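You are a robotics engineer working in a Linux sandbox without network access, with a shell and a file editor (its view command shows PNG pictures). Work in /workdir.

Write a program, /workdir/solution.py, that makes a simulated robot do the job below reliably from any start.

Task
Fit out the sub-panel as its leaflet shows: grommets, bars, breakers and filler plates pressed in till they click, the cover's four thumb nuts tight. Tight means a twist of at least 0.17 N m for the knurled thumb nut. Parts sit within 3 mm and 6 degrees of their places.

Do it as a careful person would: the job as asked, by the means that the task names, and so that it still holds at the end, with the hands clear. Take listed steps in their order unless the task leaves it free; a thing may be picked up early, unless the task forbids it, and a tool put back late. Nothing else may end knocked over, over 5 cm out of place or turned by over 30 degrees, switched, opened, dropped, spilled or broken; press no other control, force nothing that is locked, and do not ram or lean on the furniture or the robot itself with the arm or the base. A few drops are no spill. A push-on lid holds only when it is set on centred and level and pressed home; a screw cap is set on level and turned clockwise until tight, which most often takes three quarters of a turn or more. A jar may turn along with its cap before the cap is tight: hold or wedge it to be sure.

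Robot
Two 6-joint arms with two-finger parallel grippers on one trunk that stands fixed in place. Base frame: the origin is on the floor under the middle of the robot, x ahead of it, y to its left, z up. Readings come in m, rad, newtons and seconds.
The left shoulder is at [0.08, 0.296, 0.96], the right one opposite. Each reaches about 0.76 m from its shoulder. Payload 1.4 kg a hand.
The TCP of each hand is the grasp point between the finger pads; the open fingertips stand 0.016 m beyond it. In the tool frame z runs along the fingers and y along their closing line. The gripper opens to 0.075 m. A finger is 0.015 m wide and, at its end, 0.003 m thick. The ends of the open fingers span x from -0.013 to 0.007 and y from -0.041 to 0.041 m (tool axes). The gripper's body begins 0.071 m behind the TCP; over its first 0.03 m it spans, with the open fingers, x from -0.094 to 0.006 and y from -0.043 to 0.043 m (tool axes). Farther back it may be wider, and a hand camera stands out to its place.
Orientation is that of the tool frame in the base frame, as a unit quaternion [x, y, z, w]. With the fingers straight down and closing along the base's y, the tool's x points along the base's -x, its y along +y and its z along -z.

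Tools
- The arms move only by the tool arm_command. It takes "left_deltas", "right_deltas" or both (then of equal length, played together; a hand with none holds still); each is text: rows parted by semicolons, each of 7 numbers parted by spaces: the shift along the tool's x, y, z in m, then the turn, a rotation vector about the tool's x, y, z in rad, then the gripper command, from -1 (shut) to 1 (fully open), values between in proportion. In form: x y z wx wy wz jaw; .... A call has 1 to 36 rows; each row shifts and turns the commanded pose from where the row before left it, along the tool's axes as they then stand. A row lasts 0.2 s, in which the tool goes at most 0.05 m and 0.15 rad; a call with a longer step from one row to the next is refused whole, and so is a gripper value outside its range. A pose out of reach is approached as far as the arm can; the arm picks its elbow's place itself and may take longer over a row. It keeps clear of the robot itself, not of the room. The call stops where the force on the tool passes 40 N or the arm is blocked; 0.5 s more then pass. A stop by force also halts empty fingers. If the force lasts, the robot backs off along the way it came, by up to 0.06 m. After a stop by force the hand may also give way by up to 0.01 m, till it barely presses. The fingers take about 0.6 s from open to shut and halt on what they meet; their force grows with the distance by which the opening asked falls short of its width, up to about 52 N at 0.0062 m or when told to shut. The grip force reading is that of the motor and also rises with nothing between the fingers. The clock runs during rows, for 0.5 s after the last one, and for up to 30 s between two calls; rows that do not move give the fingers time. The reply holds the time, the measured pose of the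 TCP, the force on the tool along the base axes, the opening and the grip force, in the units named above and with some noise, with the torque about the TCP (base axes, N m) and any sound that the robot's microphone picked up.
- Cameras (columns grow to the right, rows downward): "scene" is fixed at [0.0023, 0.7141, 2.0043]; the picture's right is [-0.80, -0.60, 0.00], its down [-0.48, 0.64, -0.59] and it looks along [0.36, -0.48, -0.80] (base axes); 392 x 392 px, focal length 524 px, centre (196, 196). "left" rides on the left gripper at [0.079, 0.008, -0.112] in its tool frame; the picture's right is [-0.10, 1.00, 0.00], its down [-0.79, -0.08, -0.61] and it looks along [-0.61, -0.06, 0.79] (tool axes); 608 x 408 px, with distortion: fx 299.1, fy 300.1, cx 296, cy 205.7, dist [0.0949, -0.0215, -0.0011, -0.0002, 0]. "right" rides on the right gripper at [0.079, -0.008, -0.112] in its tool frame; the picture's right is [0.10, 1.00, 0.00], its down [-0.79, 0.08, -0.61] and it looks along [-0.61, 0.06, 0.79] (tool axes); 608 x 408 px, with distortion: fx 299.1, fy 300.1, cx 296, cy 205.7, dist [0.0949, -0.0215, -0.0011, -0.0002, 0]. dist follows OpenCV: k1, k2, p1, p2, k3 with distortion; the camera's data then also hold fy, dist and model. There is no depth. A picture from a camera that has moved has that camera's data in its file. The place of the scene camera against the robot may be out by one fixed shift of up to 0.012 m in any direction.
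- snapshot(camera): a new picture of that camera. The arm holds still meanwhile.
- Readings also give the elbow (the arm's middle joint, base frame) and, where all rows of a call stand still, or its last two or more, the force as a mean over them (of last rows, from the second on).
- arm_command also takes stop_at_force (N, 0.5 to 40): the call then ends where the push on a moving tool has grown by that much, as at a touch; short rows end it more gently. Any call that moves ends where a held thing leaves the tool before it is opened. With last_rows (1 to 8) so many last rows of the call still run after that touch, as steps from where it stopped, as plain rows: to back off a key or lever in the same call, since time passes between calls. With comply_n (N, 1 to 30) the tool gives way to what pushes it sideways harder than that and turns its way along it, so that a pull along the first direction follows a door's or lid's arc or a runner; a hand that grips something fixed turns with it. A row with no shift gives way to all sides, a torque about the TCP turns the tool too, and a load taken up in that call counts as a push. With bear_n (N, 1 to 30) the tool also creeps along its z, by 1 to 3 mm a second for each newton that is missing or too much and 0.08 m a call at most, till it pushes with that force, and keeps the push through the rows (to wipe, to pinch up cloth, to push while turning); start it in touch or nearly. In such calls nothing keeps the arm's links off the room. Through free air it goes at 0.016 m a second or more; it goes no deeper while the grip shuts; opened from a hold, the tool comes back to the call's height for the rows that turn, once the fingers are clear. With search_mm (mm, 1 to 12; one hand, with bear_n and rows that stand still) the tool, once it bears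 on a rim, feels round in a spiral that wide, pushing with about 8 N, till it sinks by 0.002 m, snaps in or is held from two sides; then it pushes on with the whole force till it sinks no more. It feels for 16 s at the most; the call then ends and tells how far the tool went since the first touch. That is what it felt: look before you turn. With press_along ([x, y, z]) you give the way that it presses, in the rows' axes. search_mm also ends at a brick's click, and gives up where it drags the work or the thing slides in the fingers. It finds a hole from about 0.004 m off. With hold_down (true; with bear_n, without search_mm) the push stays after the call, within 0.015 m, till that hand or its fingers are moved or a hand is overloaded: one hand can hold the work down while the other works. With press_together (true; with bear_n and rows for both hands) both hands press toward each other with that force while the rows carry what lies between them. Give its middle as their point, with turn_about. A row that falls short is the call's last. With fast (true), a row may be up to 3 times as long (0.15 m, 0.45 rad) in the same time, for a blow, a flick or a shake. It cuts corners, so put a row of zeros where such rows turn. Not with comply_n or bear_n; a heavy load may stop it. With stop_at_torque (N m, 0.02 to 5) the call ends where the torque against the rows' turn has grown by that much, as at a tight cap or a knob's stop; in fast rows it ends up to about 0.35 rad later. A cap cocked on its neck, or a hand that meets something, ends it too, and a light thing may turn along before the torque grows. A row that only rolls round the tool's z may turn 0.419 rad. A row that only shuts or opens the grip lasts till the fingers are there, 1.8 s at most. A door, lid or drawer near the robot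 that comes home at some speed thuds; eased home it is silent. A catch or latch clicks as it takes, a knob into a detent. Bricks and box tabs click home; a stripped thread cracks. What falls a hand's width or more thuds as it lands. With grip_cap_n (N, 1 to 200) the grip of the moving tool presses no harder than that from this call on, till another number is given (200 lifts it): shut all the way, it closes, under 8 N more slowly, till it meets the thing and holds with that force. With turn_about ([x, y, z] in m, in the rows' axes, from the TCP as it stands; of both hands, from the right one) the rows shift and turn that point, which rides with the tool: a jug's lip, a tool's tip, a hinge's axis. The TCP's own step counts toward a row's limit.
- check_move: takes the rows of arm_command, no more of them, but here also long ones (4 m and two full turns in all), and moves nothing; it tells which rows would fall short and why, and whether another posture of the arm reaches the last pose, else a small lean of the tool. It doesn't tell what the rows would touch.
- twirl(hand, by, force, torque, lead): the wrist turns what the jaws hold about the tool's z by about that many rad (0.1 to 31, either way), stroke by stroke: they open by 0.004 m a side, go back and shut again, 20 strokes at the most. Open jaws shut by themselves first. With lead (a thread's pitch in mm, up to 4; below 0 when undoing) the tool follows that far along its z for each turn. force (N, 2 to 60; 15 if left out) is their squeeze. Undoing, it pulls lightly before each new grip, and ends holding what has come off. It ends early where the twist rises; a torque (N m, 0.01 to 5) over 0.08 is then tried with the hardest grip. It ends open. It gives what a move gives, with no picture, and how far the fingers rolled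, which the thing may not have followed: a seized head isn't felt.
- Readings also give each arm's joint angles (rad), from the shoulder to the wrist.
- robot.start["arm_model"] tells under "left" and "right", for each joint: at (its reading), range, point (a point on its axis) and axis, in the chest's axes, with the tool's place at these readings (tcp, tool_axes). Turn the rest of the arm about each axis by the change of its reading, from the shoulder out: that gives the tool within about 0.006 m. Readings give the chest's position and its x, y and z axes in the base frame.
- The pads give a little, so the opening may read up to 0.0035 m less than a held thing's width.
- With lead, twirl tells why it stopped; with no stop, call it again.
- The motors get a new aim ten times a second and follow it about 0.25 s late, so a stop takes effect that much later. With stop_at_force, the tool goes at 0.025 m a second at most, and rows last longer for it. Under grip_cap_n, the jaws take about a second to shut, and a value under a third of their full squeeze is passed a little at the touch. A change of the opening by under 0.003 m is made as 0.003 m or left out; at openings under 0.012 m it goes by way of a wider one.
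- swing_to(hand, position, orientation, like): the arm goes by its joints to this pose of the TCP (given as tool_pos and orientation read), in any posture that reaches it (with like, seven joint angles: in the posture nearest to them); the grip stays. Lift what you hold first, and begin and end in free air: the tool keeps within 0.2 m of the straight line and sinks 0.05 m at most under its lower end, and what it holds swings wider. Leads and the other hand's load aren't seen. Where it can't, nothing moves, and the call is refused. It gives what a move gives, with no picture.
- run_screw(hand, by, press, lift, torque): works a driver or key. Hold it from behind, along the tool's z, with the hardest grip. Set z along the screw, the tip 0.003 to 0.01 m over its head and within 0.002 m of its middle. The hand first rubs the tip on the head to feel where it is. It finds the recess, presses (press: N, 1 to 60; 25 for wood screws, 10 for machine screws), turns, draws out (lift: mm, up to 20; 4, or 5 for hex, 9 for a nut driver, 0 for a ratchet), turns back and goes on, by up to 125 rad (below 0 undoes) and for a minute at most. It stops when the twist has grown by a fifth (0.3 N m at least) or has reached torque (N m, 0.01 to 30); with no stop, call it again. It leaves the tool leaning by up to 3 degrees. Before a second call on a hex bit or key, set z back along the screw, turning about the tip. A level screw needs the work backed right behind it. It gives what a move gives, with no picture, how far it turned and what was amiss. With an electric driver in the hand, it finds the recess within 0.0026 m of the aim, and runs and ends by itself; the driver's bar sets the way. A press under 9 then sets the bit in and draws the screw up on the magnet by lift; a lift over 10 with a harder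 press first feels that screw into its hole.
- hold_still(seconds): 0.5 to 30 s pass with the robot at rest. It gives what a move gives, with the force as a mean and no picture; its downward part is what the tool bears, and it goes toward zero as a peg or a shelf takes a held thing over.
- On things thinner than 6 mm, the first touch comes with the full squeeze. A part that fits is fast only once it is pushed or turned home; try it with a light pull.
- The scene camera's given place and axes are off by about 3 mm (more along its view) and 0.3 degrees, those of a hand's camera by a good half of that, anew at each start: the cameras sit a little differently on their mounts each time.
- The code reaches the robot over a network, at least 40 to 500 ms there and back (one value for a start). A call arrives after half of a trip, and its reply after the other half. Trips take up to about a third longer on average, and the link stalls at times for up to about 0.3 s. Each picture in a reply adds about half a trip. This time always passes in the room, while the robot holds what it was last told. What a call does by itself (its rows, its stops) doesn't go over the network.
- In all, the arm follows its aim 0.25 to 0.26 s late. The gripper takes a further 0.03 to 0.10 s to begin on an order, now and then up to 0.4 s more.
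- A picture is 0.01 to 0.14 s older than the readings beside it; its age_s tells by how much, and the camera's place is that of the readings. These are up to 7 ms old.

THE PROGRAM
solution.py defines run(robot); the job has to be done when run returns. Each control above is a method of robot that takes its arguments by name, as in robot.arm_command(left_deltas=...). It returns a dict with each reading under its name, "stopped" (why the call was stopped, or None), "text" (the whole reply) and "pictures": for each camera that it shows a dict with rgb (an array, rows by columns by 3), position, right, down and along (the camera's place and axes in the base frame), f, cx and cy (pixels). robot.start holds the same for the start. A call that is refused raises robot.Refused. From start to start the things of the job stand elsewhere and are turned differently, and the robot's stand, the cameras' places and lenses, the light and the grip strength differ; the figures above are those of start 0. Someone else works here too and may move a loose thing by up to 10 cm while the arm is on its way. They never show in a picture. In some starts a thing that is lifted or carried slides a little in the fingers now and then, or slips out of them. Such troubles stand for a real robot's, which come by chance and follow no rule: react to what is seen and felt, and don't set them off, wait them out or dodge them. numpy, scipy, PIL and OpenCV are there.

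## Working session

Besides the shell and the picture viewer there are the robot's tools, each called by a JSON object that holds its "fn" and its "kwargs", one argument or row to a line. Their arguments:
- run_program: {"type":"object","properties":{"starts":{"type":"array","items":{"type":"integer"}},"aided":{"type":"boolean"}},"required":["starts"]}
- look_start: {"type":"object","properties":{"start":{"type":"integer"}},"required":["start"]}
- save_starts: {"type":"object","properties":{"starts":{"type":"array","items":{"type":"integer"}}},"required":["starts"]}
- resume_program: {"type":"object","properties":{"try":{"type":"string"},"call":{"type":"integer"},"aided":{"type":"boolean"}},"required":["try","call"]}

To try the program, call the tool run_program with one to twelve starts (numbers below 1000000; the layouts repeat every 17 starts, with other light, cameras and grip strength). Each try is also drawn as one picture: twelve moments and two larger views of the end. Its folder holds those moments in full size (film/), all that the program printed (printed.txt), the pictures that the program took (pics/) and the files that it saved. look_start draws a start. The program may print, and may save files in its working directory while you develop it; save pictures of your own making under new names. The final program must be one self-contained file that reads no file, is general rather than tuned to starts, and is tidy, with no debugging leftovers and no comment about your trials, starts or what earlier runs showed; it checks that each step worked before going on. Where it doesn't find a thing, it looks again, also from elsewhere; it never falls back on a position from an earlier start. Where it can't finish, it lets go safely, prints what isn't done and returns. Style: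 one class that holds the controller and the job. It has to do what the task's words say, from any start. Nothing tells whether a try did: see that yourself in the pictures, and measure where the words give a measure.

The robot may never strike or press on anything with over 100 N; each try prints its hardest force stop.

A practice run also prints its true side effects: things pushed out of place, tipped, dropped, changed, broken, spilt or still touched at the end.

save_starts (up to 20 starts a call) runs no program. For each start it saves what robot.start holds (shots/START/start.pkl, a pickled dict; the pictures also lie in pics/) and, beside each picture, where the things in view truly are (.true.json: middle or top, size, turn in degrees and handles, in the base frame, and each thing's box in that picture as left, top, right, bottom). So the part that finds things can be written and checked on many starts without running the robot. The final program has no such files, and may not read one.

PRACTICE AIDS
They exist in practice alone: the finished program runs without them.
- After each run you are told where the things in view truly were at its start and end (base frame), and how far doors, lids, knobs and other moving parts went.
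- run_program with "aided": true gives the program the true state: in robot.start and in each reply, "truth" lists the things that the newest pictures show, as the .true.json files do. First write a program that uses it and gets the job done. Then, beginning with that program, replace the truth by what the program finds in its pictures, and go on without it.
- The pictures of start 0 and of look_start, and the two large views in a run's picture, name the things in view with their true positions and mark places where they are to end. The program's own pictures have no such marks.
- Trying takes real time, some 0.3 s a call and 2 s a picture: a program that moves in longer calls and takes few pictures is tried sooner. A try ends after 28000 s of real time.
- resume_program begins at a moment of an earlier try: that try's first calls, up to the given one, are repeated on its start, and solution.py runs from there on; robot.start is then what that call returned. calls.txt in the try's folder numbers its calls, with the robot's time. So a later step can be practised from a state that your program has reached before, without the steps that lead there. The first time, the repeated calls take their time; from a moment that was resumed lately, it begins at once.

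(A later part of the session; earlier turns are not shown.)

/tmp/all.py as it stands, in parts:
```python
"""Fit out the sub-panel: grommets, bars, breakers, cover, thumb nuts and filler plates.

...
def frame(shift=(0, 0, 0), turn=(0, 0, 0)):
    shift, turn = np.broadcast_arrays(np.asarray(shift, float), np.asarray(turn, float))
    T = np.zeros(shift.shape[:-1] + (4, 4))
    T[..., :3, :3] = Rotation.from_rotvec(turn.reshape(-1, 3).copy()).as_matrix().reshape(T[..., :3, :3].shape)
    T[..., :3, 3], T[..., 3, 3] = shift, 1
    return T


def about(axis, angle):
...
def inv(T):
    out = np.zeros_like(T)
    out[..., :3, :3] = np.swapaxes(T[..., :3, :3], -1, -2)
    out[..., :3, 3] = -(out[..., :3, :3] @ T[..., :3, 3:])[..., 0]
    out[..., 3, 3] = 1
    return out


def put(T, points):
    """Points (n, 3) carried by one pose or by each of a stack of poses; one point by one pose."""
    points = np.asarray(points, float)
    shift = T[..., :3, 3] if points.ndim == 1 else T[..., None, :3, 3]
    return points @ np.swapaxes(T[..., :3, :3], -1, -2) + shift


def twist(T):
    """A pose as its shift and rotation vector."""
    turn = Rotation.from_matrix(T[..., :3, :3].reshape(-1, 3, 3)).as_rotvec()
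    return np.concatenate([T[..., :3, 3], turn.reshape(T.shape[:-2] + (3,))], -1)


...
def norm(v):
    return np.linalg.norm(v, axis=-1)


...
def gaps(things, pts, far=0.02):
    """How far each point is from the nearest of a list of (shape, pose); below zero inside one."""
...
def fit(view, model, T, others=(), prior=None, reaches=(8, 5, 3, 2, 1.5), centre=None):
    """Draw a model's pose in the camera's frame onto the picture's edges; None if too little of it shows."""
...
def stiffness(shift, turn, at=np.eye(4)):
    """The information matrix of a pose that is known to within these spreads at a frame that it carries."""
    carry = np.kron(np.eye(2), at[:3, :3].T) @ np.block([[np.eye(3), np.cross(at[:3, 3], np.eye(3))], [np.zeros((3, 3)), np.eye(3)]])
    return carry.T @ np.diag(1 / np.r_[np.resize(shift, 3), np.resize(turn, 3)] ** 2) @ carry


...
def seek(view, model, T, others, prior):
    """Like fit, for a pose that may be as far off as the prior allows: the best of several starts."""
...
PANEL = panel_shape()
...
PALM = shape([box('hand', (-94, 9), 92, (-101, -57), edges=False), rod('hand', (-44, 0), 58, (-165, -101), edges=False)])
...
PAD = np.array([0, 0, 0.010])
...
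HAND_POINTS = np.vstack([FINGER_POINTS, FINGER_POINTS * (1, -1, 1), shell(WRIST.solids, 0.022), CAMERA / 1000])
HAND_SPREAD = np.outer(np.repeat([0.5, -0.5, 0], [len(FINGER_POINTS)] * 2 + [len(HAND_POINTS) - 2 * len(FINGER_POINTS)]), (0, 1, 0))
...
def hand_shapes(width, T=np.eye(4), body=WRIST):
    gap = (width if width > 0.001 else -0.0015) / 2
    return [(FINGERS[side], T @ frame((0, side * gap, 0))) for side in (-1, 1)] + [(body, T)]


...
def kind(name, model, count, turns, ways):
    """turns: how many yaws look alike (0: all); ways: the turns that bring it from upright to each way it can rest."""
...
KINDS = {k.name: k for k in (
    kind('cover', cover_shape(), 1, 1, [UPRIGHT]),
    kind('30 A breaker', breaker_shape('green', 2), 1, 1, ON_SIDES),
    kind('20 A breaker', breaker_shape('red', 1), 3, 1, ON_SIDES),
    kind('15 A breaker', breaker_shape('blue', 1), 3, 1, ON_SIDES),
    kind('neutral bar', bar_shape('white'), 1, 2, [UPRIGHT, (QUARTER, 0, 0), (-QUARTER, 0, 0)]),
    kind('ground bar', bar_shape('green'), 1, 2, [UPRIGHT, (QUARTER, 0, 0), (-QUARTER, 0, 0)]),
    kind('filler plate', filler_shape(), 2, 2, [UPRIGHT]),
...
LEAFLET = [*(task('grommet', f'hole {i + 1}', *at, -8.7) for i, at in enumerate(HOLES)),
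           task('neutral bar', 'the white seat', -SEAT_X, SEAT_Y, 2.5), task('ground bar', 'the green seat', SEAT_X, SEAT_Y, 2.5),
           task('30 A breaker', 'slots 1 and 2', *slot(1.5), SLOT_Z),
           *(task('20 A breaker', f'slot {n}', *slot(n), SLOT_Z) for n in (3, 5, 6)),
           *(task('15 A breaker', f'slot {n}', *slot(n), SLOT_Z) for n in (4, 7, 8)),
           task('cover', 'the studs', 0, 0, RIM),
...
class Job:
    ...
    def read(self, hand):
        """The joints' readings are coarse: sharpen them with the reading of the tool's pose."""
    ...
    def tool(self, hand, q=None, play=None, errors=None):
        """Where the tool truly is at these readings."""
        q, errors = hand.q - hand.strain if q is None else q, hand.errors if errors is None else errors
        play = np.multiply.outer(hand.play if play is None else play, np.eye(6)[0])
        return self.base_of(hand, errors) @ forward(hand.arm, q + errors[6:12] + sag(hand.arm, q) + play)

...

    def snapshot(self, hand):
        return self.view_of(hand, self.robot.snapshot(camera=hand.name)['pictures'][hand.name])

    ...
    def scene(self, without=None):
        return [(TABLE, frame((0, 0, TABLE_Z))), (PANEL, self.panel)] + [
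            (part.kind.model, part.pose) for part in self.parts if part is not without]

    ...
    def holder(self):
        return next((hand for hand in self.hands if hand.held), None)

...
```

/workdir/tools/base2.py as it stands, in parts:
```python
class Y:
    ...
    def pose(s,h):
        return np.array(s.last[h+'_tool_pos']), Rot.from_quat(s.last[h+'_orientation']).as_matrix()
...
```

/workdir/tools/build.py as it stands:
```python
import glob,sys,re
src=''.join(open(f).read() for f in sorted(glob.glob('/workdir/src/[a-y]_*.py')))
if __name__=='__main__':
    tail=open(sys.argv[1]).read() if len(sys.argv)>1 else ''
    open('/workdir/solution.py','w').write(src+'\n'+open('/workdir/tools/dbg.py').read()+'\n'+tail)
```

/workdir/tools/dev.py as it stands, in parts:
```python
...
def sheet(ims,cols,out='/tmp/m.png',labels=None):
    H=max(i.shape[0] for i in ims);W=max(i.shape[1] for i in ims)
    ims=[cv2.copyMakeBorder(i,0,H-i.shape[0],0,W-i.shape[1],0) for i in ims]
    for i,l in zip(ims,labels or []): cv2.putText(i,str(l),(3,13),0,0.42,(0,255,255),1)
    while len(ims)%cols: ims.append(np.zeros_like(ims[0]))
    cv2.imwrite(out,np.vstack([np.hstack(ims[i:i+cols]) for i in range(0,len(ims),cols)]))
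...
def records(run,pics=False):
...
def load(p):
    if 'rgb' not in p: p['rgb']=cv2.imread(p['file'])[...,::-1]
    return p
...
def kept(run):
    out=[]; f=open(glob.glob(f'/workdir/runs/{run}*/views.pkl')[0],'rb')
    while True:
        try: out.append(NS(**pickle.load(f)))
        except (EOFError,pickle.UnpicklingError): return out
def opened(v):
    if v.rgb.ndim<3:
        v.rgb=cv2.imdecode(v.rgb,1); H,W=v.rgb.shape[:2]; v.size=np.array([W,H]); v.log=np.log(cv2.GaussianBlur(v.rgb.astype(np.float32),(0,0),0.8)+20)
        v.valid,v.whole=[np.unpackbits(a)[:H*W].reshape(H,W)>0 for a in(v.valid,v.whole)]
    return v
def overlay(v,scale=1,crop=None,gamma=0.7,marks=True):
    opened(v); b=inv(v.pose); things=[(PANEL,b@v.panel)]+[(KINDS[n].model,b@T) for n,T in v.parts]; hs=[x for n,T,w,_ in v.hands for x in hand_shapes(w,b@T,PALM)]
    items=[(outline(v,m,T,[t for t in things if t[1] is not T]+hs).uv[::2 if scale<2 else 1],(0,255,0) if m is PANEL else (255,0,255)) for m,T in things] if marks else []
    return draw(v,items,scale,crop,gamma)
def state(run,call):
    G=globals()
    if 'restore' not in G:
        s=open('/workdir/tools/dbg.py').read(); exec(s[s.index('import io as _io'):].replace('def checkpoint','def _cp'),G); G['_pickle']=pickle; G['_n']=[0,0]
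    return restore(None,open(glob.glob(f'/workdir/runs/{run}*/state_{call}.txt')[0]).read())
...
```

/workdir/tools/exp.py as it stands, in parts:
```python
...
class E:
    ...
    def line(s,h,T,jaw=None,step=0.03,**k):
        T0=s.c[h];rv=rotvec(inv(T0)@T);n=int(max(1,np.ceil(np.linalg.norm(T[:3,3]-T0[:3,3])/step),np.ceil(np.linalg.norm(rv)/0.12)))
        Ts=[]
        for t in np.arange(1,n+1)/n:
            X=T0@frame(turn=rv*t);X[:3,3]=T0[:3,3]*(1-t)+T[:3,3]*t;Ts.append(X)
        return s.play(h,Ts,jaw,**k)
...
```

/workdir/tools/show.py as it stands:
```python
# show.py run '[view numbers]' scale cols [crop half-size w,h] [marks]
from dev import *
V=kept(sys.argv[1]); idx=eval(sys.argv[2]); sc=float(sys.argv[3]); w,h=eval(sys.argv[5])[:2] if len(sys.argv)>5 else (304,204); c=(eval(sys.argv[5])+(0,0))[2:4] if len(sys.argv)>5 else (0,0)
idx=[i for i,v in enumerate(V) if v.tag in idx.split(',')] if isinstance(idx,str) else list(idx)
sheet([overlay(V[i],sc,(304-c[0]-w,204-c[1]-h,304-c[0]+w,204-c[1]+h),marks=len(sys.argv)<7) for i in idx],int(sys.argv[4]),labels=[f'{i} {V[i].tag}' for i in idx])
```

```bash
cd /workdir/tools && sed -n '/^def outline/,/^def coarse_pixels/p;/^def edge_gains/,$p' ../src/b_vision.py
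```

```text
def outline(view, model, T, others=()):
    """The edge marks of a model that the camera can see, with the colour step expected across each."""
    m, R = model.marks, T[:3, :3]
    P = put(T, m[:, :3])
    front_a, front_b = (m[:, 6:9] @ R.T * P).sum(1) < 0, (m[:, 9:] @ R.T * P).sum(1) < 0
    smooth = (m[:, 6:9] * m[:, 9:]).sum(1) > 0.85
    uv = pixels(view, P)
    inside = (P[:, Z] > 0.02) & (uv > 3).all(1) & (uv < view.size - 4).all(1)
    idx = np.flatnonzero(np.where(smooth, front_a != front_b, front_a | front_b) & inside)
    idx = idx[view.valid[uv[idx, 1].astype(int), uv[idx, 0].astype(int)]]
    P, uv = P[idx], uv[idx]
    along = pixels(view, P + m[idx, 3:6] @ R.T * 1e-3) - uv
    span = norm(along) + 1e-9
    normal = along[:, ::-1] * (-1, 1) / span[:, None]
    hit = cast([(model, T), *others], rays_at(view, np.vstack([uv + normal * d for d in (-0.15, 0.15, -2, 2)])))
    thing, owner, depth, paint, face = (a.reshape(4, len(idx), *a.shape[1:])
                                        for a in (hit.thing, hit.solid, hit.depth, hit.paint, hit.normal))
    before = depth < P[:, Z] - 0.002
    own = ((thing[:2] == 0) & (owner[:2] == model.owner[idx]) & (np.abs(depth[:2] - P[:, Z]) < 0.002)).any(0)
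    covered = before[:2].any(0) | ((thing[2:] != 0) & before[2:]).any(0)
    differs = (paint[2] != paint[3]) | ((face[2] * face[3]).sum(1) < 0.8) | (np.abs(depth[2] - depth[3]) > 0.012)
    clean = (paint[0] == paint[2]) & (paint[1] == paint[3])
    keep = own & ~covered & differs & clean & (span > 0.25e-3 * view.f / P[:, Z])
    step = np.where((paint[2:] >= 0).all(0)[:, None], TINT[paint[3]] - TINT[paint[2]], 0) @ OPPONENT.T
    return NS(idx=idx[keep], pts=m[idx[keep], :3], normal=normal[keep], step=step[keep], uv=uv[keep])


def matches(view, marks, uv, reach):
    """For each mark: how far across its edge the picture's edge lies, and how sure that is."""
    t = np.arange(-reach - 1.5, reach + 1.6, 0.5)
    profile = sample(view.log, uv[:, None] + marks.normal[:, None] * t[:, None]) @ OPPONENT.T
    slope, t = profile[:, 2:] - profile[:, :-2], t[1:-1]
    size = norm(marks.step)[:, None]
    signed = np.maximum((slope * (marks.step / (size + 1e-9))[:, None]).sum(2), 0)
    r = np.where(size > 0.45, signed, np.abs(slope[..., 0]))
    peak = (r[:, 1:-1] >= r[:, :-2]) & (r[:, 1:-1] > r[:, 2:])
    merit = peak * np.sqrt(r[:, 1:-1]) * np.exp(-0.5 * (t[1:-1] / (0.8 * reach)) ** 2)
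    k, found = merit.argmax(1) + 1, merit.max(1) > 0
    a, b, c = (r[np.arange(len(k)), k + d] for d in (-1, 0, 1))
    offset = t[k] + 0.25 * (a - c) / np.minimum(a - 2 * b + c, -1e-6)
    return found * offset, found * b ** 2 / (b ** 2 + 0.04 ** 2)


def jacobian(view, T, marks):
    """Pixels across each edge per small shift and turn of the model in its own axes."""
    P = put(T, marks.pts)
    g = np.c_[marks.normal, -(marks.normal * P[:, :2]).sum(1) / P[:, Z]] * (view.f / P[:, 2:]) @ T[:3, :3]
    return np.c_[g, np.cross(marks.pts, g)]


def fit(view, model, T, others=(), prior=None, reaches=(8, 5, 3, 2, 1.5), centre=None):
    """Draw a model's pose in the camera's frame onto the picture's edges; None if too little of it shows."""
    prior = stiffness(0.02, 0.2) if prior is None else prior
    back = inv(T if centre is None else centre)
    for reach in reaches:
        marks = outline(view, model, T, others)
        if len(marks.idx) < 10:
            return None
        for _ in range(3):
            offset, sure = matches(view, marks, pixels(view, put(T, marks.pts)), reach)
            J, away, d = jacobian(view, T, marks), twist(back @ T), np.zeros(6)
            for scale in (reach, reach / 2, reach / 3):
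                w = sure / (1 + ((offset - J @ d) / scale) ** 2) ** 2 / 4
                info = J.T @ (J * w[:, None])
                d = np.linalg.solve(info + prior, J.T @ (w * offset) - prior @ away)
            T = T @ untwist(d)
    good = sure * np.exp(-0.5 * ((offset - J @ d) / 0.7) ** 2)
    return NS(T=T, info=info, score=good.mean(), count=len(good), marks=marks, good=good)


def stiffness(shift, turn, at=np.eye(4)):
    """The information matrix of a pose that is known to within these spreads at a frame that it carries."""
    carry = np.kron(np.eye(2), at[:3, :3].T) @ np.block([[np.eye(3), np.cross(at[:3, 3], np.eye(3))], [np.zeros((3, 3)), np.eye(3)]])
    return carry.T @ np.diag(1 / np.r_[np.resize(shift, 3), np.resize(turn, 3)] ** 2) @ carry


# Lightness, warmth and greenness of each paint against the table's wood, and their spreads.
LOOKS = dict(wood=((-0.05, 0, 0), (0.22, 0.06, 0.015)), board=((-0.34, 0.12, 0.02), (0.2, 0.07, 0.017)),
             steel=((-0.1, -0.33, -0.025), (0.34, 0.08, 0.013)), black=((-0.55, -0.32, -0.022), (0.42, 0.1, 0.013)),
             hole=((-1.3, 0.1, -0.01), (0.25, 0.15, 0.035)), copper=((-0.1, 0.35, -0.06), (0.35, 0.18, 0.035)),
             white=((0.35, -0.28, -0.013), (0.22, 0.07, 0.012)), metal=((0.2, -0.33, -0.02), (0.28, 0.07, 0.012)),
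             green=((-0.35, -0.36, 0.35), (0.45, 0.13, 0.11)), red=((-0.2, 0.42, -0.35), (0.45, 0.26, 0.11)),
             blue=((-0.15, -0.97, -0.08), (0.4, 0.25, 0.035)), brass=((0, 0.37, 0.16), (0.4, 0.12, 0.05)),
             yellow=((0, 0.55, 0.23), (0.27, 0.22, 0.08)), hand=((-0.8, -0.2, -0.02), (0.25, 0.09, 0.015)))
COARSE = 2


def coarse_pixels(view):
def edge_gains(view, marks, poses, blur):
    """For each pose in the camera's frame: how much of the expected edges the picture shows there."""
    soft = cv2.GaussianBlur(view.log, (0, 0), blur) @ OPPONENT.T.astype(np.float32)
    use = np.arange(len(marks.idx))[::len(marks.idx) // 200 + 1]
    size, uv = norm(marks.step[use]), pixels(view, put(poses, marks.pts[use]))
    step = sample(soft, uv + blur * marks.normal[use]) - sample(soft, uv - blur * marks.normal[use])
    agree = np.where(size > 0.45, (step * marks.step[use]).sum(-1) / (size + 1e-9), np.abs(step[..., 0]))
    return np.sqrt((agree * sample(view.valid.astype(np.float32), uv)).clip(0, 0.25)).sum(-1) / max(len(use), 1)


def seek(view, model, T, others, prior):
    """Like fit, for a pose that may be as far off as the prior allows: the best of several starts."""
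    marks, random = outline(view, model, T, others), np.random.default_rng(0)
    if len(marks.idx) < 10:
        return None
    spread = np.linalg.cholesky(np.linalg.inv(prior))
    draws = random.normal(size=(1500, 6))
    for blur, size in ((3, 0.3), (2, 0.12), (1.2, 0)):
        merit = edge_gains(view, marks, T @ untwist(draws @ spread.T), blur) - 0.002 * (draws ** 2).sum(1)
        spots, best = pixels(view, put(T @ untwist(draws @ spread.T), marks.pts[::len(marks.pts) // 8])), []
        for _ in range(12 if size else 3):
            best.append(merit.argmax())
            merit[norm(spots - spots[best[-1]]).mean(1) < 1.2 * blur + 1] = -9
        draws = (draws[best][:, None] + size * random.normal(size=(len(best), 60 if size else 1, 6))).reshape(-1, 6)
    fits = [fit(view, model, start, others, prior, (4, 2.5, 1.5, 1.5), T) for start in [T, *(T @ untwist(draws @ spread.T))]]
    return max(filter(None, fits), key=lambda found: found.score * found.count ** 0.3, default=None)
```

```bash
cd /workdir/tools && cat > h1.py <<'E'
# collect hover views of held parts with the truth -> /tmp/held.pkl
from dev import *
import re
out=[]
TN={'30 A breaker':'thirty','20 A breaker':'twenty','15 A breaker':'fifteen','neutral bar':'neutral','ground bar':'ground','filler plate':'filler','cover':'cover','grommet':'grommet','thumb nut':'nut'}
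for run in sorted(os.listdir('../runs')):
    if not run.startswith(tuple(sys.argv[1:])): continue
    R=records(run); V=kept(run); line=[]
    for k,v in enumerate(V):
        held=[(h,h[3][0]) for h in v.hands if h[3] and h[0]==v.hand]
        if v.tag not in('hover','taken','held') or not held: continue
        h,i=held[0]; name,pose=v.parts[i]
        if name in('grommet','thumb nut'): continue
        t=[x for x in R[v.call][2].get('truth') or [] if TN[name] in x['name']]
        if not t: continue
        mid=put(pose,KINDS[name].middle); x=min(t,key=lambda x:norm(x['centre']-mid))
        if norm(x['centre']-mid)>0.025: continue
        v.truth,v.run,v.k,v.name,v.i,v.h=x,run,k,name,i,h; out.append(v)
        if v.tag=='hover' and (k+1==len(V) or V[k+1].tag!='hover' or V[k-1].tag=='hover' and V[k-2].tag!='hover'): line.append(f"{name[:2]}:{x['tilt']}")
    print(run,*line)
pickle.dump(out,open('/tmp/held.pkl','wb')); print(len(out))
E
python3 h1.py 037
```

```text
037_start29 ne:1 ne:1 gr:2 30:1 20:2 20:1 20:5 20:4 15:1 15:5 15:7 15:2 15:5 co:1
037_start30 ne:1 gr:2 30:2 20:3 20:2 15:4 15:3 15:2 co:1 co:2
037_start31 gr:1 30:1 20:1 20:0 20:0 15:1 15:0
037_start32 ne:2 gr:1 gr:3 gr:1 gr:2 gr:0 30:0 20:1 20:1 20:1 15:1 15:1 15:1
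037_start33
037_start35 ne:0 gr:1 30:2 20:4 20:1 20:1 20:7
037_start36 ne:1 gr:0 gr:3 30:1 20:4 20:1 15:1 15:1 15:1 co:1
037_start39 ne:0 gr:1 gr:1 30:1 20:1 20:1
350
```

```bash
cd /workdir/tools && cat > h2.py <<'E'
from dev import *
H=[v for v in pickle.load(open('/tmp/held.pkl','rb')) if 'breaker' in v.name and v.tag=='hover']
sel=[v for v in H if v.truth['tilt']>=3][::4][:14]+[v for v in H if v.truth['tilt']<=1][::14]
for v in sel:
    opened(v); b=inv(v.pose); _,tool,w,_=v.h; pose=v.parts[v.i][1]; model=KINDS[v.name].model
    others=hand_shapes(w,b@tool,PALM)+[(PANEL,b@v.panel)]+[(KINDS[n].model,b@T) for j,(n,T) in enumerate(v.parts) if j!=v.i and norm(T[:3,3]-pose[:3,3])<0.15]
    at=inv(pose)@tool@frame(PAD); row=[]
    ds=np.arange(-0.15,0.151,0.025)
    for d in ds:
        T=b@pose@at@about(Y,d)@inv(at)
        f=seek(v,model,T,others,stiffness((0.004,0.0004,0.004),(0.01,0.003,0.01),at))
        P=v.pose@f.T; row.append((f.score,f.good.sum(),np.degrees(twist(inv(v.panel)@P)[3])))
    row=np.array(row); k=row[:,1].argmax()
    print(v.run[-2:],v.k,'true',v.truth['tilt'],'est0 %.1f'%row[6,2],'best %.1f'%row[k,2],'lean %.0f'%np.degrees(np.arccos(-tool[2,2])),' '.join('%d'%x for x in row[:,1]))
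E
python3 h2.py
```

```text
29 226 true 3 est0 -1.1 best 1.8 lean 39 75 77 77 84 86 82 77 75 71 70 78 62 58
29 230 true 7 est0 -0.1 best -0.1 lean 40 66 66 70 77 80 83 90 87 88 88 86 86 89
29 234 true 8 est0 0.2 best -1.2 lean 42 67 65 69 68 69 75 85 85 84 79 72 73 69
29 248 true 5 est0 -0.5 best 0.9 lean 37 73 77 79 82 86 90 86 82 80 78 76 76 85
29 252 true 6 est0 -0.3 best 1.1 lean 41 66 68 74 78 82 85 85 81 79 76 74 79 75
29 256 true 4 est0 0.0 best 4.3 lean 41 74 76 76 81 78 73 75 70 67 61 70 78 70
29 269 true 5 est0 -0.6 best -0.6 lean 37 70 74 79 83 84 86 87 86 84 75 71 73 80
30 282 true 3 est0 -0.9 best 0.5 lean 33 82 88 90 96 103 107 104 99 94 91 85 76 75
30 294 true 3 est0 -1.0 best 1.8 lean 29 81 85 89 94 100 97 96 94 79 80 68 64 56
35 69 true 4 est0 0.2 best 0.2 lean 55 53 49 54 53 57 59 64 52 53 46 35 36 35
35 83 true 6 est0 2.6 best 8.3 lean 65 58 55 61 56 44 44 42 42 40 40 34 33 31
36 73 true 4 est0 -0.8 best 0.6 lean 38 74 78 87 95 103 111 110 108 100 97 88 81 82
29 211 true 1 est0 -0.6 best -0.6 lean 22 118 124 127 144 169 183 200 169 136 134 126 113 109
31 226 true 1 est0 0.1 best 0.1 lean 0 52 65 66 67 73 91 110 109 99 93 88 82 71
32 215 true 1 est0 -0.1 best -0.1 lean 23 67 75 79 86 98 108 116 110 92 76 63 66 64
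35 82 true 0 est0 0.3 best 0.3 lean 63 56 52 50 51 51 56 59 52 51 51 44 39 36
```

```bash
cd /workdir/tools && cat > h3.py <<'E'
from dev import *
H=[v for v in pickle.load(open('/tmp/held.pkl','rb')) if 'breaker' in v.name]
eps=[]
for v in H:
    if v.tag!='hover': eps.append([v])
    elif eps and eps[-1][-1].run==v.run and eps[-1][-1].k==v.k-1: eps[-1].append(v)
eps=[e[:4] for e in eps if len(e)>2]
SH,TU,GAIN=map(float,sys.argv[1:4]); errs=[]
for e in eps:
    g0=inv(e[0].parts[e[0].i][1])@e[0].h[1]; g=g0; line=[]
    for v in e:
        opened(v); b=inv(v.pose); _,tool,w,_=v.h; model=KINDS[v.name].model; pose=tool@inv(g0)
        others=hand_shapes(w,b@tool,PALM)+[(PANEL,b@v.panel)]+[(KINDS[n].model,b@T) for j,(n,T) in enumerate(v.parts) if j!=v.i and norm(T[:3,3]-pose[:3,3])<0.15]
        at=g0@frame(PAD); prior=stiffness((SH,0.0004,SH),(0.01,TU,0.01),at)
        f=seek(v,model,b@pose,others,prior)
        f=fit(v,model,f.T,others,prior/GAIN,(2,1.5,1.5,1.5),b@pose)
        P=v.pose@f.T; d=twist(inv(at)@inv(P)@tool@frame(PAD))*1000
        tilt=np.degrees(np.arccos(P[2,2]))
        line.append('%s(%.1f %.1f %.0f)%.2f'%('' if v.tag!='hover' else '%d/%.1f'%(v.truth['tilt'],tilt),d[0],d[2],d[4],f.score))
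        if v.tag=='hover': errs.append(tilt-v.truth['tilt'])
    if len(sys.argv)>4 and max(v.truth['tilt'] for v in e[1:])>=3: print(e[0].run[-2:],e[0].k,e[0].tag,*line)
errs=np.array(errs); print(sys.argv[1:4],len(errs),'rms %.2f'%errs.std(),'mean %.2f'%errs.mean(),'>2:',(abs(errs)>2).sum())
E
python3 h3.py 0.0015 0.15 1 v & python3 h3.py 0.003 0.15 8 ; wait
```

```text
29 225 taken (0.1 -1.5 41)0.61 3/0.5(0.7 -0.2 53)0.46 5/1.2(2.0 -0.1 77)0.44 7/4.0(1.1 0.1 27)0.46
29 246 taken (-0.0 -1.4 44)0.64 4/1.3(1.3 -0.6 82)0.46 5/0.9(1.1 -0.1 75)0.44 7/3.2(0.8 0.3 32)0.46
29 267 taken (0.2 -1.2 42)0.58 3/0.6(1.1 -0.1 63)0.44 5/2.0(1.0 0.1 61)0.46
30 192 taken (1.1 0.1 19)0.65 3/2.2(1.2 -1.1 26)0.51 2/0.4(1.4 -1.2 24)0.50
30 199 held (0.5 0.0 25)0.60 2/0.4(0.8 0.1 27)0.51 3/2.1(0.5 -0.1 19)0.59
30 205 taken (-0.3 -0.4 37)0.64 4/2.0(0.2 -0.7 26)0.42 2/3.4(0.4 -0.8 74)0.44
30 281 held (-0.1 0.4 41)0.70 3/0.7(-0.2 -0.3 39)0.57 4/2.5(-0.1 -0.0 50)0.53
30 287 taken (0.7 -0.3 21)0.72 3/3.8(1.0 -0.7 111)0.42 3/2.9(1.0 -0.6 97)0.39
30 293 taken (1.0 -0.2 7)0.71 3/4.1(1.7 -0.3 92)0.43 2/4.3(1.0 -0.3 76)0.43
35 43 taken (-1.1 -1.7 22)0.56 5/2.9(0.5 -1.8 37)0.50 2/1.0(0.5 -1.6 34)0.54
35 49 taken (0.1 -1.3 87)0.70 2/3.0(0.2 -1.2 114)0.59 4/1.0(0.7 -1.1 110)0.54
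35 57 taken (0.8 0.4 -45)0.44 4/2.3(1.8 0.7 45)0.53 1/2.0(1.7 0.7 44)0.51
35 66 taken (-0.8 -0.9 10)0.49 1/2.5(0.5 -0.2 65)0.45 1/1.5(0.7 -0.0 63)0.42 4/3.9(-0.1 -0.4 11)0.37
36 68 taken (1.6 -0.7 -3)0.60 3/2.1(1.7 -0.8 -9)0.56 1/0.3(1.6 -0.7 -10)0.57
36 72 held (0.5 0.7 54)0.65 4/0.8(0.2 0.2 59)0.61 4/0.6(0.3 -0.1 59)0.63
39 99 taken (1.0 -0.1 11)0.81 3/1.9(2.4 0.2 16)0.60 1/0.7(2.5 0.5 14)0.60
39 114 taken (0.7 -0.2 -2)0.47 3/0.8(0.0 -0.4 -3)0.36 1/3.3(0.3 -0.5 3)0.39
['0.0015', '0.15', '1'] 83 rms 1.34 mean -0.72 >2: 16
['0.003', '0.15', '8'] 83 rms 1.35 mean -0.79 >2: 16
```

```bash
cd /workdir/tools && cat > h4.py <<'E'
from dev import *
H=[v for v in pickle.load(open('/tmp/held.pkl','rb')) if 'breaker' in v.name]
eps=[]
for v in H:
    if v.tag!='hover': eps.append([v])
    elif eps and eps[-1][-1].run==v.run and eps[-1][-1].k==v.k-1: eps[-1].append(v)
eps=[e[:3] for e in eps if len(e)>2]
errs=[]
for e in eps:
    g0=inv(e[0].parts[e[0].i][1])@e[0].h[1]; line=[]
    for v in e[1:]:
        P=v.h[1]@inv(g0); tilt=np.degrees(np.arccos(P[2,2])); errs.append(tilt-v.truth['tilt'])
        line.append('%d/%.1f'%(v.truth['tilt'],tilt))
    print(e[0].run[-2:],e[0].k,e[0].tag[0],e[0].name[:2],'L%.0f'%np.degrees(np.arccos(-e[1].h[1][2,2])),*line,end=' | ')
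errs=np.array(errs); print('\n',len(errs),'rms %.2f'%errs.std(),'mean %.2f'%errs.mean(),'>2:',(abs(errs)>2).sum())
E
python3 h4.py; ./r <<'E'
A=kept('037_start29'); B=kept('037_start36'); C=kept('037_start30')
sheet([overlay(v,3,(220,20,400,240)) for v in (A[246],B[72])]+[overlay(v,3,(220,20,400,240),marks=False) for v in (B[72],)],3)
E
```

```text
29 209 t 30 L21 2/2.8 1/1.9 | 29 213 h 20 L33 2/3.0 2/2.8 | 29 219 t 20 L18 1/0.6 1/0.3 | 29 225 t 20 L39 3/2.8 5/5.4 | 29 240 t 15 L22 1/1.6 1/1.3 | 29 246 t 15 L38 4/3.6 5/5.2 | 29 261 h 15 L24 2/0.4 2/1.0 | 29 267 t 15 L39 3/3.4 5/5.4 | 30 192 t 30 L27 3/3.5 2/1.6 | 30 199 h 20 L29 2/1.2 3/3.1 | 30 205 t 20 L21 4/3.4 2/1.1 | 30 281 h 15 L33 3/2.8 4/4.8 | 30 287 t 15 L27 3/2.6 3/2.7 | 30 293 t 15 L29 3/1.2 2/0.6 | 31 198 t 30 L7 1/1.0 1/1.1 | 31 205 h 20 L23 1/1.1 1/1.1 | 31 211 t 20 L6 0/0.3 0/0.2 | 31 217 t 20 L0 0/0.4 0/0.6 | 31 224 t 15 L1 1/0.8 1/0.4 | 31 230 t 15 L1 1/1.2 0/0.3 | 32 182 h 30 L11 1/0.9 0/0.5 | 32 186 h 20 L22 1/1.8 1/1.0 | 32 190 h 20 L18 1/0.6 1/0.8 | 32 196 t 20 L31 0/0.7 1/1.3 | 32 202 t 15 L31 1/1.7 1/0.6 | 32 213 t 15 L24 1/1.1 1/1.2 | 32 219 t 15 L23 1/1.3 1/1.3 | 35 43 t 30 L50 5/4.7 2/1.4 | 35 49 t 20 L38 2/3.5 4/5.5 | 35 57 t 20 L57 4/3.7 1/0.6 | 35 66 t 20 L59 1/1.3 1/2.3 | 36 68 t 30 L29 3/2.0 1/0.6 | 36 72 h 20 L38 4/3.9 4/3.9 | 36 78 t 20 L23 1/0.8 1/0.3 | 36 199 h 15 L28 2/1.8 1/1.1 | 36 205 t 15 L11 2/0.9 1/0.3 | 36 212 h 15 L23 2/1.4 1/1.0 | 39 99 t 30 L28 3/2.8 1/1.4 | 39 105 t 20 L26 2/3.8 1/3.5 | 39 114 t 20 L60 3/0.8 1/3.1 | 
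 80 rms 0.79 mean 0.03 >2: 3
```

View /tmp/m.png

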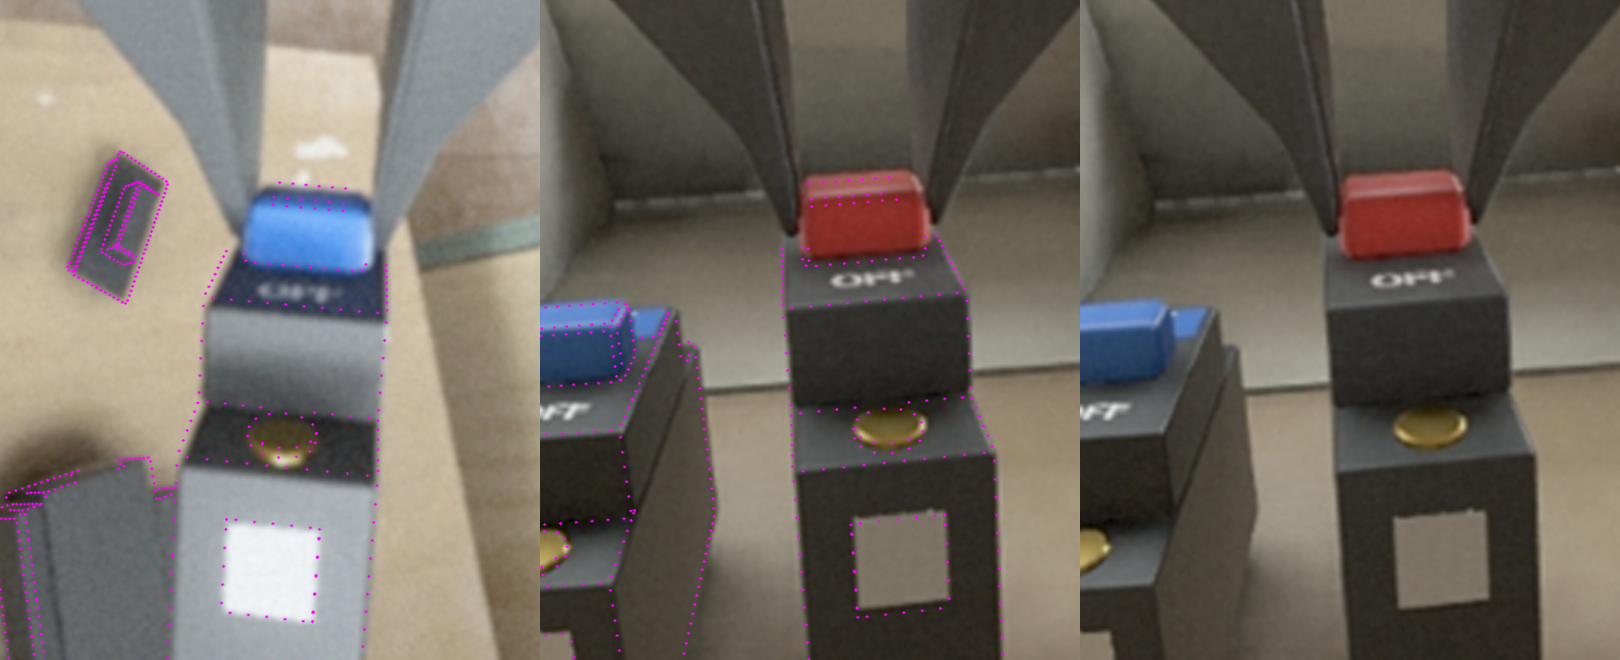

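```bash
cd /workdir/tools
./sg 037_start32 1,2,4,10,12 | cut -c1-330; ./sg 037_start39 4,8 | cut -c1-330
```

```text
178 pick grommet left d0 v0.53 >seat (.569 .175)
183 SETBACK hole 2 stopped in row 10 (left hand): the force on the tool passed its limit at 40 N (the readings are from afte
184 pick grommet left d0 v0.50 >seat (.569 .175) | FORGET grommet (.569 .175) v67 | SEARCH 2 | found grommet (.568 .176) 0.78 3626
192 pick grommet left d0 v0.36 >seat (.568 .176) | seat left d0 v0.93 | dn -2.0 -5.5 10.0 | dn -3.8 -3.5 7.3 | dn 2.4 -5.6 7.1 | dn -2.0 -7.7 8.3 | dn -5.3 -14.0 13.1 | dn -20.5 -24.0 26.1 | dn -16.6 -20.1 27.8 | dn -12.4 -22.4 26.9 | dn -10.9 -18.5 26.6
332 FAILED hole 2
347 pick grommet right d0 v0.84 >seat (.239 -.01) | seat right d0 v0.95 | dn 1.1 -2.5 2.7 | click14
399 SETBACK hole 3 no grommet within reach | SEARCH 8
399 SETBACK hole 3 no grommet within reach | SEARCH 8 | found grommet (.251 .043) 0.58 271
416 pick grommet right d0 v0.84 >seat (.251 .043) | seat right d0 v0.95 | dn 1.0 -2.8 4.5 | dn -1.2 -3.9 4.5 | dn 2.5 -4.0 4.4 | dn 2.0 -8.5 9.1 | dn 5.4 -6.2 9.2 | dn 2.0 -7.8 9.2 | dn 3.6 -5.6 9.3 | dn 4.0 -4.1 8.4 | dn 0.8 -4.1 9.1
565 FAILED hole 3 | T-6
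574 pick grommet right d0 v0.75 >seat (.243 .014) | seat right d0 v0.90 | T-11 | dn -0.9 1.9 9.1 | click20
613 pick neutral bar left d0 v1.00 >seat (.305 .284)
650 pick ground bar left d1 v0.44 >hand over (.411 .487)
662 hand over left d1 v0.51 | seat right d0 v0.98 | T-5 | dn 1.2 -0.8 4.0 | dn 1.0 -0.3 3.8 | dn -0.5 2.3 9.8 | dn -1.5 2.9 10.1 | dn 1.4 0.1 5.5 | dn 0.9 -1.0 4.2 | dn -0.4 1.3 10.2 | dn 0.3 0.2 9.9 | dn -0.9 0.2 5.4
813 FAILED the green seat | seat right d0 v0.99 | dn 1.4 -0.7 7.0 | dn 1.1 -0.7 6.2 | dn -0.7 1.7 10.1 | dn -1.0 1.1 10.1 | dn 5.4 -3.5 6.7 | dn 1.7 0.0 5.3 | dn 0.6 -1.6 4.5 | dn 0.1 0.5 7.5 | dn -1.7 2.0 9.5 | dn -0.9 -0.2 4.7
954 FAILED the green seat
962 pick ground bar left d0 v0.89 >seat (.242 .011) | FORGET ground bar (.242 .011) v141 | SEARCH 2 | found ground bar (.242 .012) 0.71 9049
970 pick ground bar right d0 v0.90 >seat (.242 .012) | seat right d0 v1.00 | dn 1.3 -0.5 4.3 | dn 0.9 -0.2 4.7 | dn 2.7 -0.7 6.2 | dn 1.1 -1.4 8.6 | dn 1.3 -2.4 6.3 | dn 1.9 0.7 7.7 | dn -2.6 2.7 13.0 | dn -0.5 -1.6 8.4 | dn 3.7 -0.7 8.2 | dn -0.7 1.4 12.7 | dn -0.5 -0.3 6.4
1118 FAILED the green seat | seat right d0 v1.00 | dn -2.8 2.9 13.1 | dn -0.3 -1.2 6.8 | dn 2.4 -0.8 7.1 | dn -2.7 2.3 9.8 | dn 0.4 -0.4 6.0 | dn -0.6 -1.7 6.7 | dn -0.7 1.4 10.9 | dn -0.7 0.3 10.2 | dn 2.2 -3.5 5.8 | dn -0.2 0.5 5.9
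1256 FAILED the green seat | seat right d0 v1.00 | dn -1.7 1.5 9.2 | dn 0.7 -1.1 4.8 | dn -0.1 -0.8 6.0 | dn -1.0 1.6 10.9 | dn 2.3 -0.7 6.0 | dn -2.6 2.2 10.7 | dn 0.1 -0.6 5.1 | dn -0.9 -1.5 5.6 | dn 0.9 0.3 10.7 | dn 2.6 0.1 6.2 | dn -1.8 2.0 10.8 | dn 3.3 -2.0 6.3 | dn -0.7 1.1 6.0
1382 FAILED the green seat
1389 pick ground bar left d0 v0.88 >seat (.242 .011) | seat left d0 v1.00 | dn -0.9 0.2 1.4 | click20
1420 pick 30 A left d0 v0.77 >seat (.416 .366)
1729 pick 15 A left d1 v0.15 >hand over (.386 .244)
1738 hand over left d1 v0.28
1739 SETBACK slot 7 stopped in row 5 (left hand): the held thing left the tool; the commanded pose is now the measured one | FORGET 15 A (.376 .25) v206 | SEARCH 3 | found 15 A (.378 .25) 0.48 42425
1747 pick 15 A left d1 v0.20 >hand over (.378 .25)
1757 hand over left d1 v0.28 | seat right d0 v0.97 | dn -0.6 0.1 -0.2 | click25
1810 pick 15 A left d1 v0.13 >hand over (.527 .359)
1873 pick cover right d1 v0.50 >stand (.383 -.389)
1893 stand right d1 v0.50 | T-16
1899 pick cover right d0 v0.99 >seat (.338 -.356) | closed 0.0/14.2 | FORGET cover (.339 -.356) v225
1919 SETBACK the studs the fingers missed the part | SEARCH 3 | found cover (.339 -.356) 0.57 242517
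1927 pick cover right d0 v0.83 >seat (.339 -.356) | closed 0.0/14.2 | FORGET cover (.34 -.356) v229
1947 SETBACK the studs the fingers missed the part | SEARCH 3 | found cover (.339 -.356) 0.60 370327
1953 pick cover right d0 v0.88 >seat (.339 -.356) | closed 0.0/14.2 | FORGET cover (.34 -.356) v233
1973 SETBACK the studs the fingers missed the part | SEARCH 3 | found cover (.339 -.356) 0.61 305529
1979 pick cover right d0 v0.73 >seat (.339 -.356) | closed 0.0/14.2 | FORGET cover (.339 -.357) v237
1999 SETBACK the studs the fingers missed the part | SEARCH 3 | T-7 | found cover (.34 -.356) 0.57 275076
2007 pick cover right d0 v0.93 >seat (.34 -.356) | closed 0.0/14.2 | FORGET cover (.34 -.356) v241
2027 SETBACK the studs the fingers missed the part | SEARCH 3 | found cover (.34 -.357) 0.62 306447
2033 pick cover right d0 v0.87 >seat (.34 -.357) | closed 0.0/14.2 | FORGET cover (.341 -.357) v245
2053 SETBACK the studs the fingers missed the part | SEARCH 3 | found cover (.341 -.357) 0.57 231478
2059 pick cover right d0 v0.95 >seat (.341 -.357) | closed 0.0/14.2 | FORGET cover (.341 -.356) v249
2079 SETBACK the studs the fingers missed the part
245 pick ground bar left d1 v0.30 >hand over (.585 .303)
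    ... 1 more alike
260 hand over left d1 v0.40 | closed 14.5/11.0
272 SETBACK the green seat the other hand missed the part
272 hand over left d1 v0.40 | closed 14.5/11.0
282 SETBACK the green seat the other hand missed the part
290 pick ground bar left d1 v0.42 >hand over (.3 .131)
298 hand over left d1 v0.59 | seat right d0 v0.99 | dn -0.2 -1.3 4.4 | dn -0.5 -0.7 5.8 | dn 0.5 1.7 10.2 | dn 0.8 -1.1 5.0 | dn 0.8 -1.8 5.9 | dn 0.1 0.1 6.9 | dn -0.7 -2.0 5.7 | dn 0.7 -0.3 5.1 | dn 1.4 -3.1 5.2 | dn -1.4 0.4 5.7
446 FAILED the green seat | seat right d0 v1.00 | dn 0.0 -0.9 5.2 | dn -1.4 -1.3 4.4 | dn -0.3 3.7 9.0 | dn 0.3 -1.5 4.4 | dn 0.6 1.3 10.0 | dn -0.1 -2.7 5.3 | dn 0.1 -0.6 5.7 | dn -1.7 -1.9 5.9 | dn 1.3 -0.9 6.9 | dn -2.4 1.4 10.5 | dn 1.4 -2.2 5.9 | dn -1.5 -0.3 3.9
576 FAILED the green seat | seat right d0 v1.00 | dn -2.4 3.7 10.0 | dn -0.7 -0.8 4.8 | dn -1.0 -1.1 4.8 | dn 0.1 -1.4 5.8 | dn 0.3 -1.8 6.1 | dn -0.4 -0.3 6.5 | dn -2.1 -2.2 6.0 | dn 0.4 -0.1 6.9 | dn -1.4 0.7 11.4 | dn 1.3 -2.0 6.4 | dn -1.1 0.5 6.3
698 FAILED the green seat
713 pick ground bar right d0 v0.54 >seat (.303 .136) | FORGET ground bar (.303 .136) v78 | SEARCH 2 | T-8 | found ground bar (.306 .137) 0.75 9549
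720 pick ground bar right d0 v0.86 >seat (.306 .137) | T-7 | FORGET ground bar (.306 .137) v81 | SEARCH 2 | found ground bar (.306 .138) 0.76 10589
727 pick ground bar right d0 v0.93 >seat (.306 .138) | FORGET ground bar (.306 .138) v84 | SEARCH 2 | found ground bar (.269 .159) 0.64 7288
    ... 2 more alike
745 pick ground bar right d1 v0.27 >hand over (.306 .138) | closed 15.1/22.0 | FORGET ground bar (.305 .132) v93
765 SETBACK the green seat the fingers missed the part | SEARCH 3
770 SETBACK the green seat row 10 (row 10: the arm would meet the other arm; short by 0.004 m and 0.017 rad)
960 pick 20 A left d2 v0.05 >stand (.652 .226)
970 stand left d2 v0.11
984 pick 20 A left d1 v0.25 >hand over (.299 .134) | FORGET 20 A (.299 .134) v120 | SEARCH 2
990 SETBACK slot 6 no 20 A within reach | SEARCH 8 | found ground bar (.297 .127) 0.59 5324
1009 SETBACK slot 6 no 20 A within reach | SEARCH 12
1017 SETBACK slot 6 stopped in row 16 (left hand): the held thing left the tool; the commanded pose is now the measured one
1018 SETBACK slot 6 no 20 A within reach | SEARCH 12 | found cover (.471 -.508) 0.60 253689 | found 15 A (.657 .312) 0.63 29995 | found 15 A (.51 .089) 0.56 23736 | found 15 A (.423 .154) 0.62 23257 | found filler plate (.474 .386) 0.69 13859 | found filler plate (.34 .04) 0.65 7970 | found ground bar (.297 .126) 0.65 4393 | fou
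    ... 1 more alike
1077 SETBACK slot 6 no 20 A within reach | SEARCH 12 | found cover (.471 -.507) 0.55 370667 | found 15 A (.656 .312) 0.65 22361 | found 15 A (.423 .154) 0.61 17807 | found 15 A (.509 .091) 0.44 13182 | found filler plate (.475 .387) 0.55 5663 | found filler plate (.34 .044) 0.58 5060 | found ground bar (.298 .126) 0.64 3941 | fo
1108 SETBACK slot 6 no 20 A within reach
```

```bash
cd /workdir/tools && W=150 ./seg 037_start32 1899 1919 "panel" ; cat > tr.py <<'E'
# tr.py RUN state task from to : held part vs truth, hand gaps
from dev import *
run=sys.argv[1]; J=state(run,int(sys.argv[2])); R=records(run); tk=LEAFLET[int(sys.argv[3])]; h=J.holder()
TN={'30 A breaker':'thirty','20 A breaker':'twenty','15 A breaker':'fifteen','neutral bar':'neutral','ground bar':'ground','filler plate':'filler','cover':'cover','grommet':'grommet','thumb nut':'nut'}
S=J.panel@tk.seat; goal=put(S,tk.kind.middle); Rp=J.panel[:3,:3]
for i in eval(sys.argv[4]):
    n,k,r=R[i]
    if n=='snapshot': continue
    J.reading=r; J.read(h); T=J.tool(h); P=T@inv(h.grip.tool)
    t=[x for x in r.get('truth') or [] if TN[tk.kind.name] in x['name']]
    x=min(t,key=lambda x:norm(x['centre']-goal)) if t else None
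    pts=put(T,HAND_POINTS+h.width*HAND_SPREAD); g=gaps(J.scene(h.held),pts,0.03); k_=g.argmin()
    print(i,(Rp.T@(put(P,tk.kind.middle)-goal)*1000).round(1),'true',x and ((Rp.T@(x['centre']-goal)*1000).round(),x['yaw'],x['tilt']),'gap %.1f'%(g.min()*1000),(HAND_POINTS[k_]*1000).round(),(put(inv(J.panel),pts[k_])*1000).round())
print('z',(Rp.T@T[:3,2]).round(2),'x',(Rp.T@T[:3,0]).round(2),'grip',(put(h.grip.tool,PAD)*1000).round(1),'yaw',np.degrees(twist(J.panel)[5]).round(1))
E
grep -n "CHECKPOINT.*brought" ../runs/037_start32/log.txt | sed -n 7,16p | tr '\n' ' '; grep " down " ../runs/037_start32/log.txt | awk '{print substr($1,2)}' | tr '\n' ' ' | cut -c1-400
```

```text
1899 view 224 stood
1899 recheck cover 0.56 241/1584 [-1.4 -4.6 0.6] [-0. -2. -1.]
1899 pick cover right depth 0 value 0.99 then seat [0.338 -0.356 0.752]
1899 travel right way 1 room 8 ends [16. 16.]
1901 view 225 pick
1901 recheck cover 0.57 444/1584 [1.5 0.6 -1.2] [0. -0. -2.]
1901 identify cover [0. -23461.]
1901 travel right way 1 room 8 ends [16. 16.]
1911 settle 6.7/5 6.5/4 7.7/4 4.5/3 6.0/4 7.1/3 4.6/3 3.9/3 [4. -1.2 2.9]
1916 settle 6.8/18 6.9/17 7.1/17 7.1/17 [7.1 -1.2 16.7]
1917 closed 0.0 of 14.2 43.0
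1919 FORGET cover [0.339 -0.356 0.75]
1919 SETBACK the studs the fingers missed the part
1919 SEARCH 3 [0.33790399 -0.35640894 0.7516152] ['cover']
1919 travel right way 1 room 8 ends [16. 16.]
638:[678 1484] CHECKPOINT 678 brought 710:[813 1708] CHECKPOINT 813 brought 818:[979 1986] CHECKPOINT 979 brought 895:[1118 2225] CHECKPOINT 1118 brought 970:[1256 2451] CHECKPOINT 1256 brought 1069:[1398 2714] CHECKPOINT 1398 brought 1105:[1431 2778] CHECKPOINT 1431 brought 1138:[1468 2838] CHECKPOINT 1468 brought 1170:[1517 2901] CHECKPOINT 1517 brought 1213:[1586 3016] CHECKPOINT 1586 brought 174 243 254 265 276 287 298 309 320 331 395 448 462 476 490 504 518 534 550 564 608 645 701 714 723 734 752 768 782 796 812 836 852 861 872 876 893 909 923 935 953 1000 1014 1029 1039 1043 1058 1068 1072 1084 1098 1117 1137 1152 1165 1175 1187 1205 1218 1233 1240 1255 1273 1277 1291 1300 1305 1313 1331 1343 1355 1359 1367 1371 1381 1415 1451 1503 1556 1626 1695 1725 1804 1869 
```

```bash
cd /workdir/tools && python3 tr.py 037_start32 678 4 "[690,695,698,700,701,713,714,722,723,733,734,751,752]"; python3 tr.py 037_start32 1398 4 "[1412,1414,1415,1416,1417,1418]";  python3 show.py 037_start32 '[225,120]' 1 2
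```

```text
690 [-1.5  0.6 12.3] true (array([-1., -1., 13.]), -90.0, 1) gap 21.0 [-13.  13. -30.] [ 61. -81.  78.]
695 [-1.7  1.   4.6] true (array([-2., -1.,  6.]), -90.0, 1) gap 13.3 [ 7.  2. 15.] [ 67. -70.  21.]
698 [ 0.7 -1.4  1.5] true (array([ 0., -3.,  3.]), -90.0, 1) gap 10.4 [ 7.  2. 15.] [ 69. -72.  18.]
700 [-0.  -0.8  1. ] true (array([ 0., -3.,  3.]), -90.0, 1) gap 9.9 [ 7.  2. 15.] [ 68. -72.  18.]
701 [ 0.7 -0.7  1.2] true (array([ 0., -3.,  3.]), -90.0, 1) gap 10.1 [ 7.  2. 15.] [ 69. -71.  18.]
713 [-0.3 -1.   1. ] true (array([ 0., -3.,  2.]), -90.0, 1) gap 9.8 [ 7.  2. 15.] [ 68. -72.  17.]
714 [ 0.4 -0.8  1. ] true (array([ 0., -3.,  2.]), -90.0, 1) gap 9.8 [ 7.  2. 15.] [ 69. -72.  17.]
722 [-3.8  1.5  5.6] true (array([-5., -1.,  7.]), -90.0, 1) gap 14.5 [ 7.  2. 15.] [ 65. -69.  22.]
723 [-3.5  1.9  5.7] true (array([-5., -1.,  7.]), -90.0, 1) gap 14.6 [ 7.  2. 15.] [ 65. -69.  22.]
733 [-3.2  4.9  5.9] true (array([-5.,  2.,  7.]), -89.0, 1) gap 14.7 [ 7.  2. 15.] [ 65. -66.  22.]
734 [-2.4  4.   6. ] true (array([-4.,  1.,  8.]), -90.0, 1) gap 14.9 [ 7.  2. 15.] [ 66. -67.  22.]
751 [1.1 0.2 1.7] true (array([-1., -3.,  3.]), -90.0, 2) gap 10.7 [ 7. -2. 15.] [ 69. -56.  18.]
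752 [ 1.3 -0.2  1.5] true (array([-1., -3.,  3.]), -90.0, 2) gap 10.5 [ 7. -2. 15.] [ 70. -57.  18.]
z [-0.25 -0.   -0.97] x [ 0.97 -0.   -0.25] grip [ 1.3 -0.5 20.7] yaw -89.6
1412 [ 1.3 -0.7  1.8] true (array([ 0., -3.,  3.]), -91.0, 0) gap 7.3 [-79. -10. -44.] [139. -81.  86.]
1414 [ 1.6 -0.4  1.4] true (array([ 0., -3.,  2.]), -90.0, 0) gap 6.9 [-79. -22. -44.] [140. -93.  86.]
1415 [ 1.1 -0.3  1.2] true (array([ 0., -3.,  2.]), -90.0, 0) gap 7.1 [-79. -22. -44.] [139. -93.  85.]
1416 [ 1.5 -0.1  1.5] true (array([ 0., -3.,  2.]), -90.0, 0) gap 6.4 [-79. -22. -44.] [140. -92.  86.]
1417 [1.2 0.  1.8] true (array([ 0., -3.,  2.]), -90.0, 0) gap 6.5 [-79. -22. -44.] [139. -92.  86.]
1418 [ 0.7 -0.1  0.8] true (array([ 0., -3.,  1.]), -90.0, 0) gap 7.2 [-79. -22. -44.] [139. -92.  85.]
z [ 0.1   0.   -0.99] x [-0.99  0.01 -0.1 ] grip [ 0.3  0.4 20.1] yaw -89.6
```

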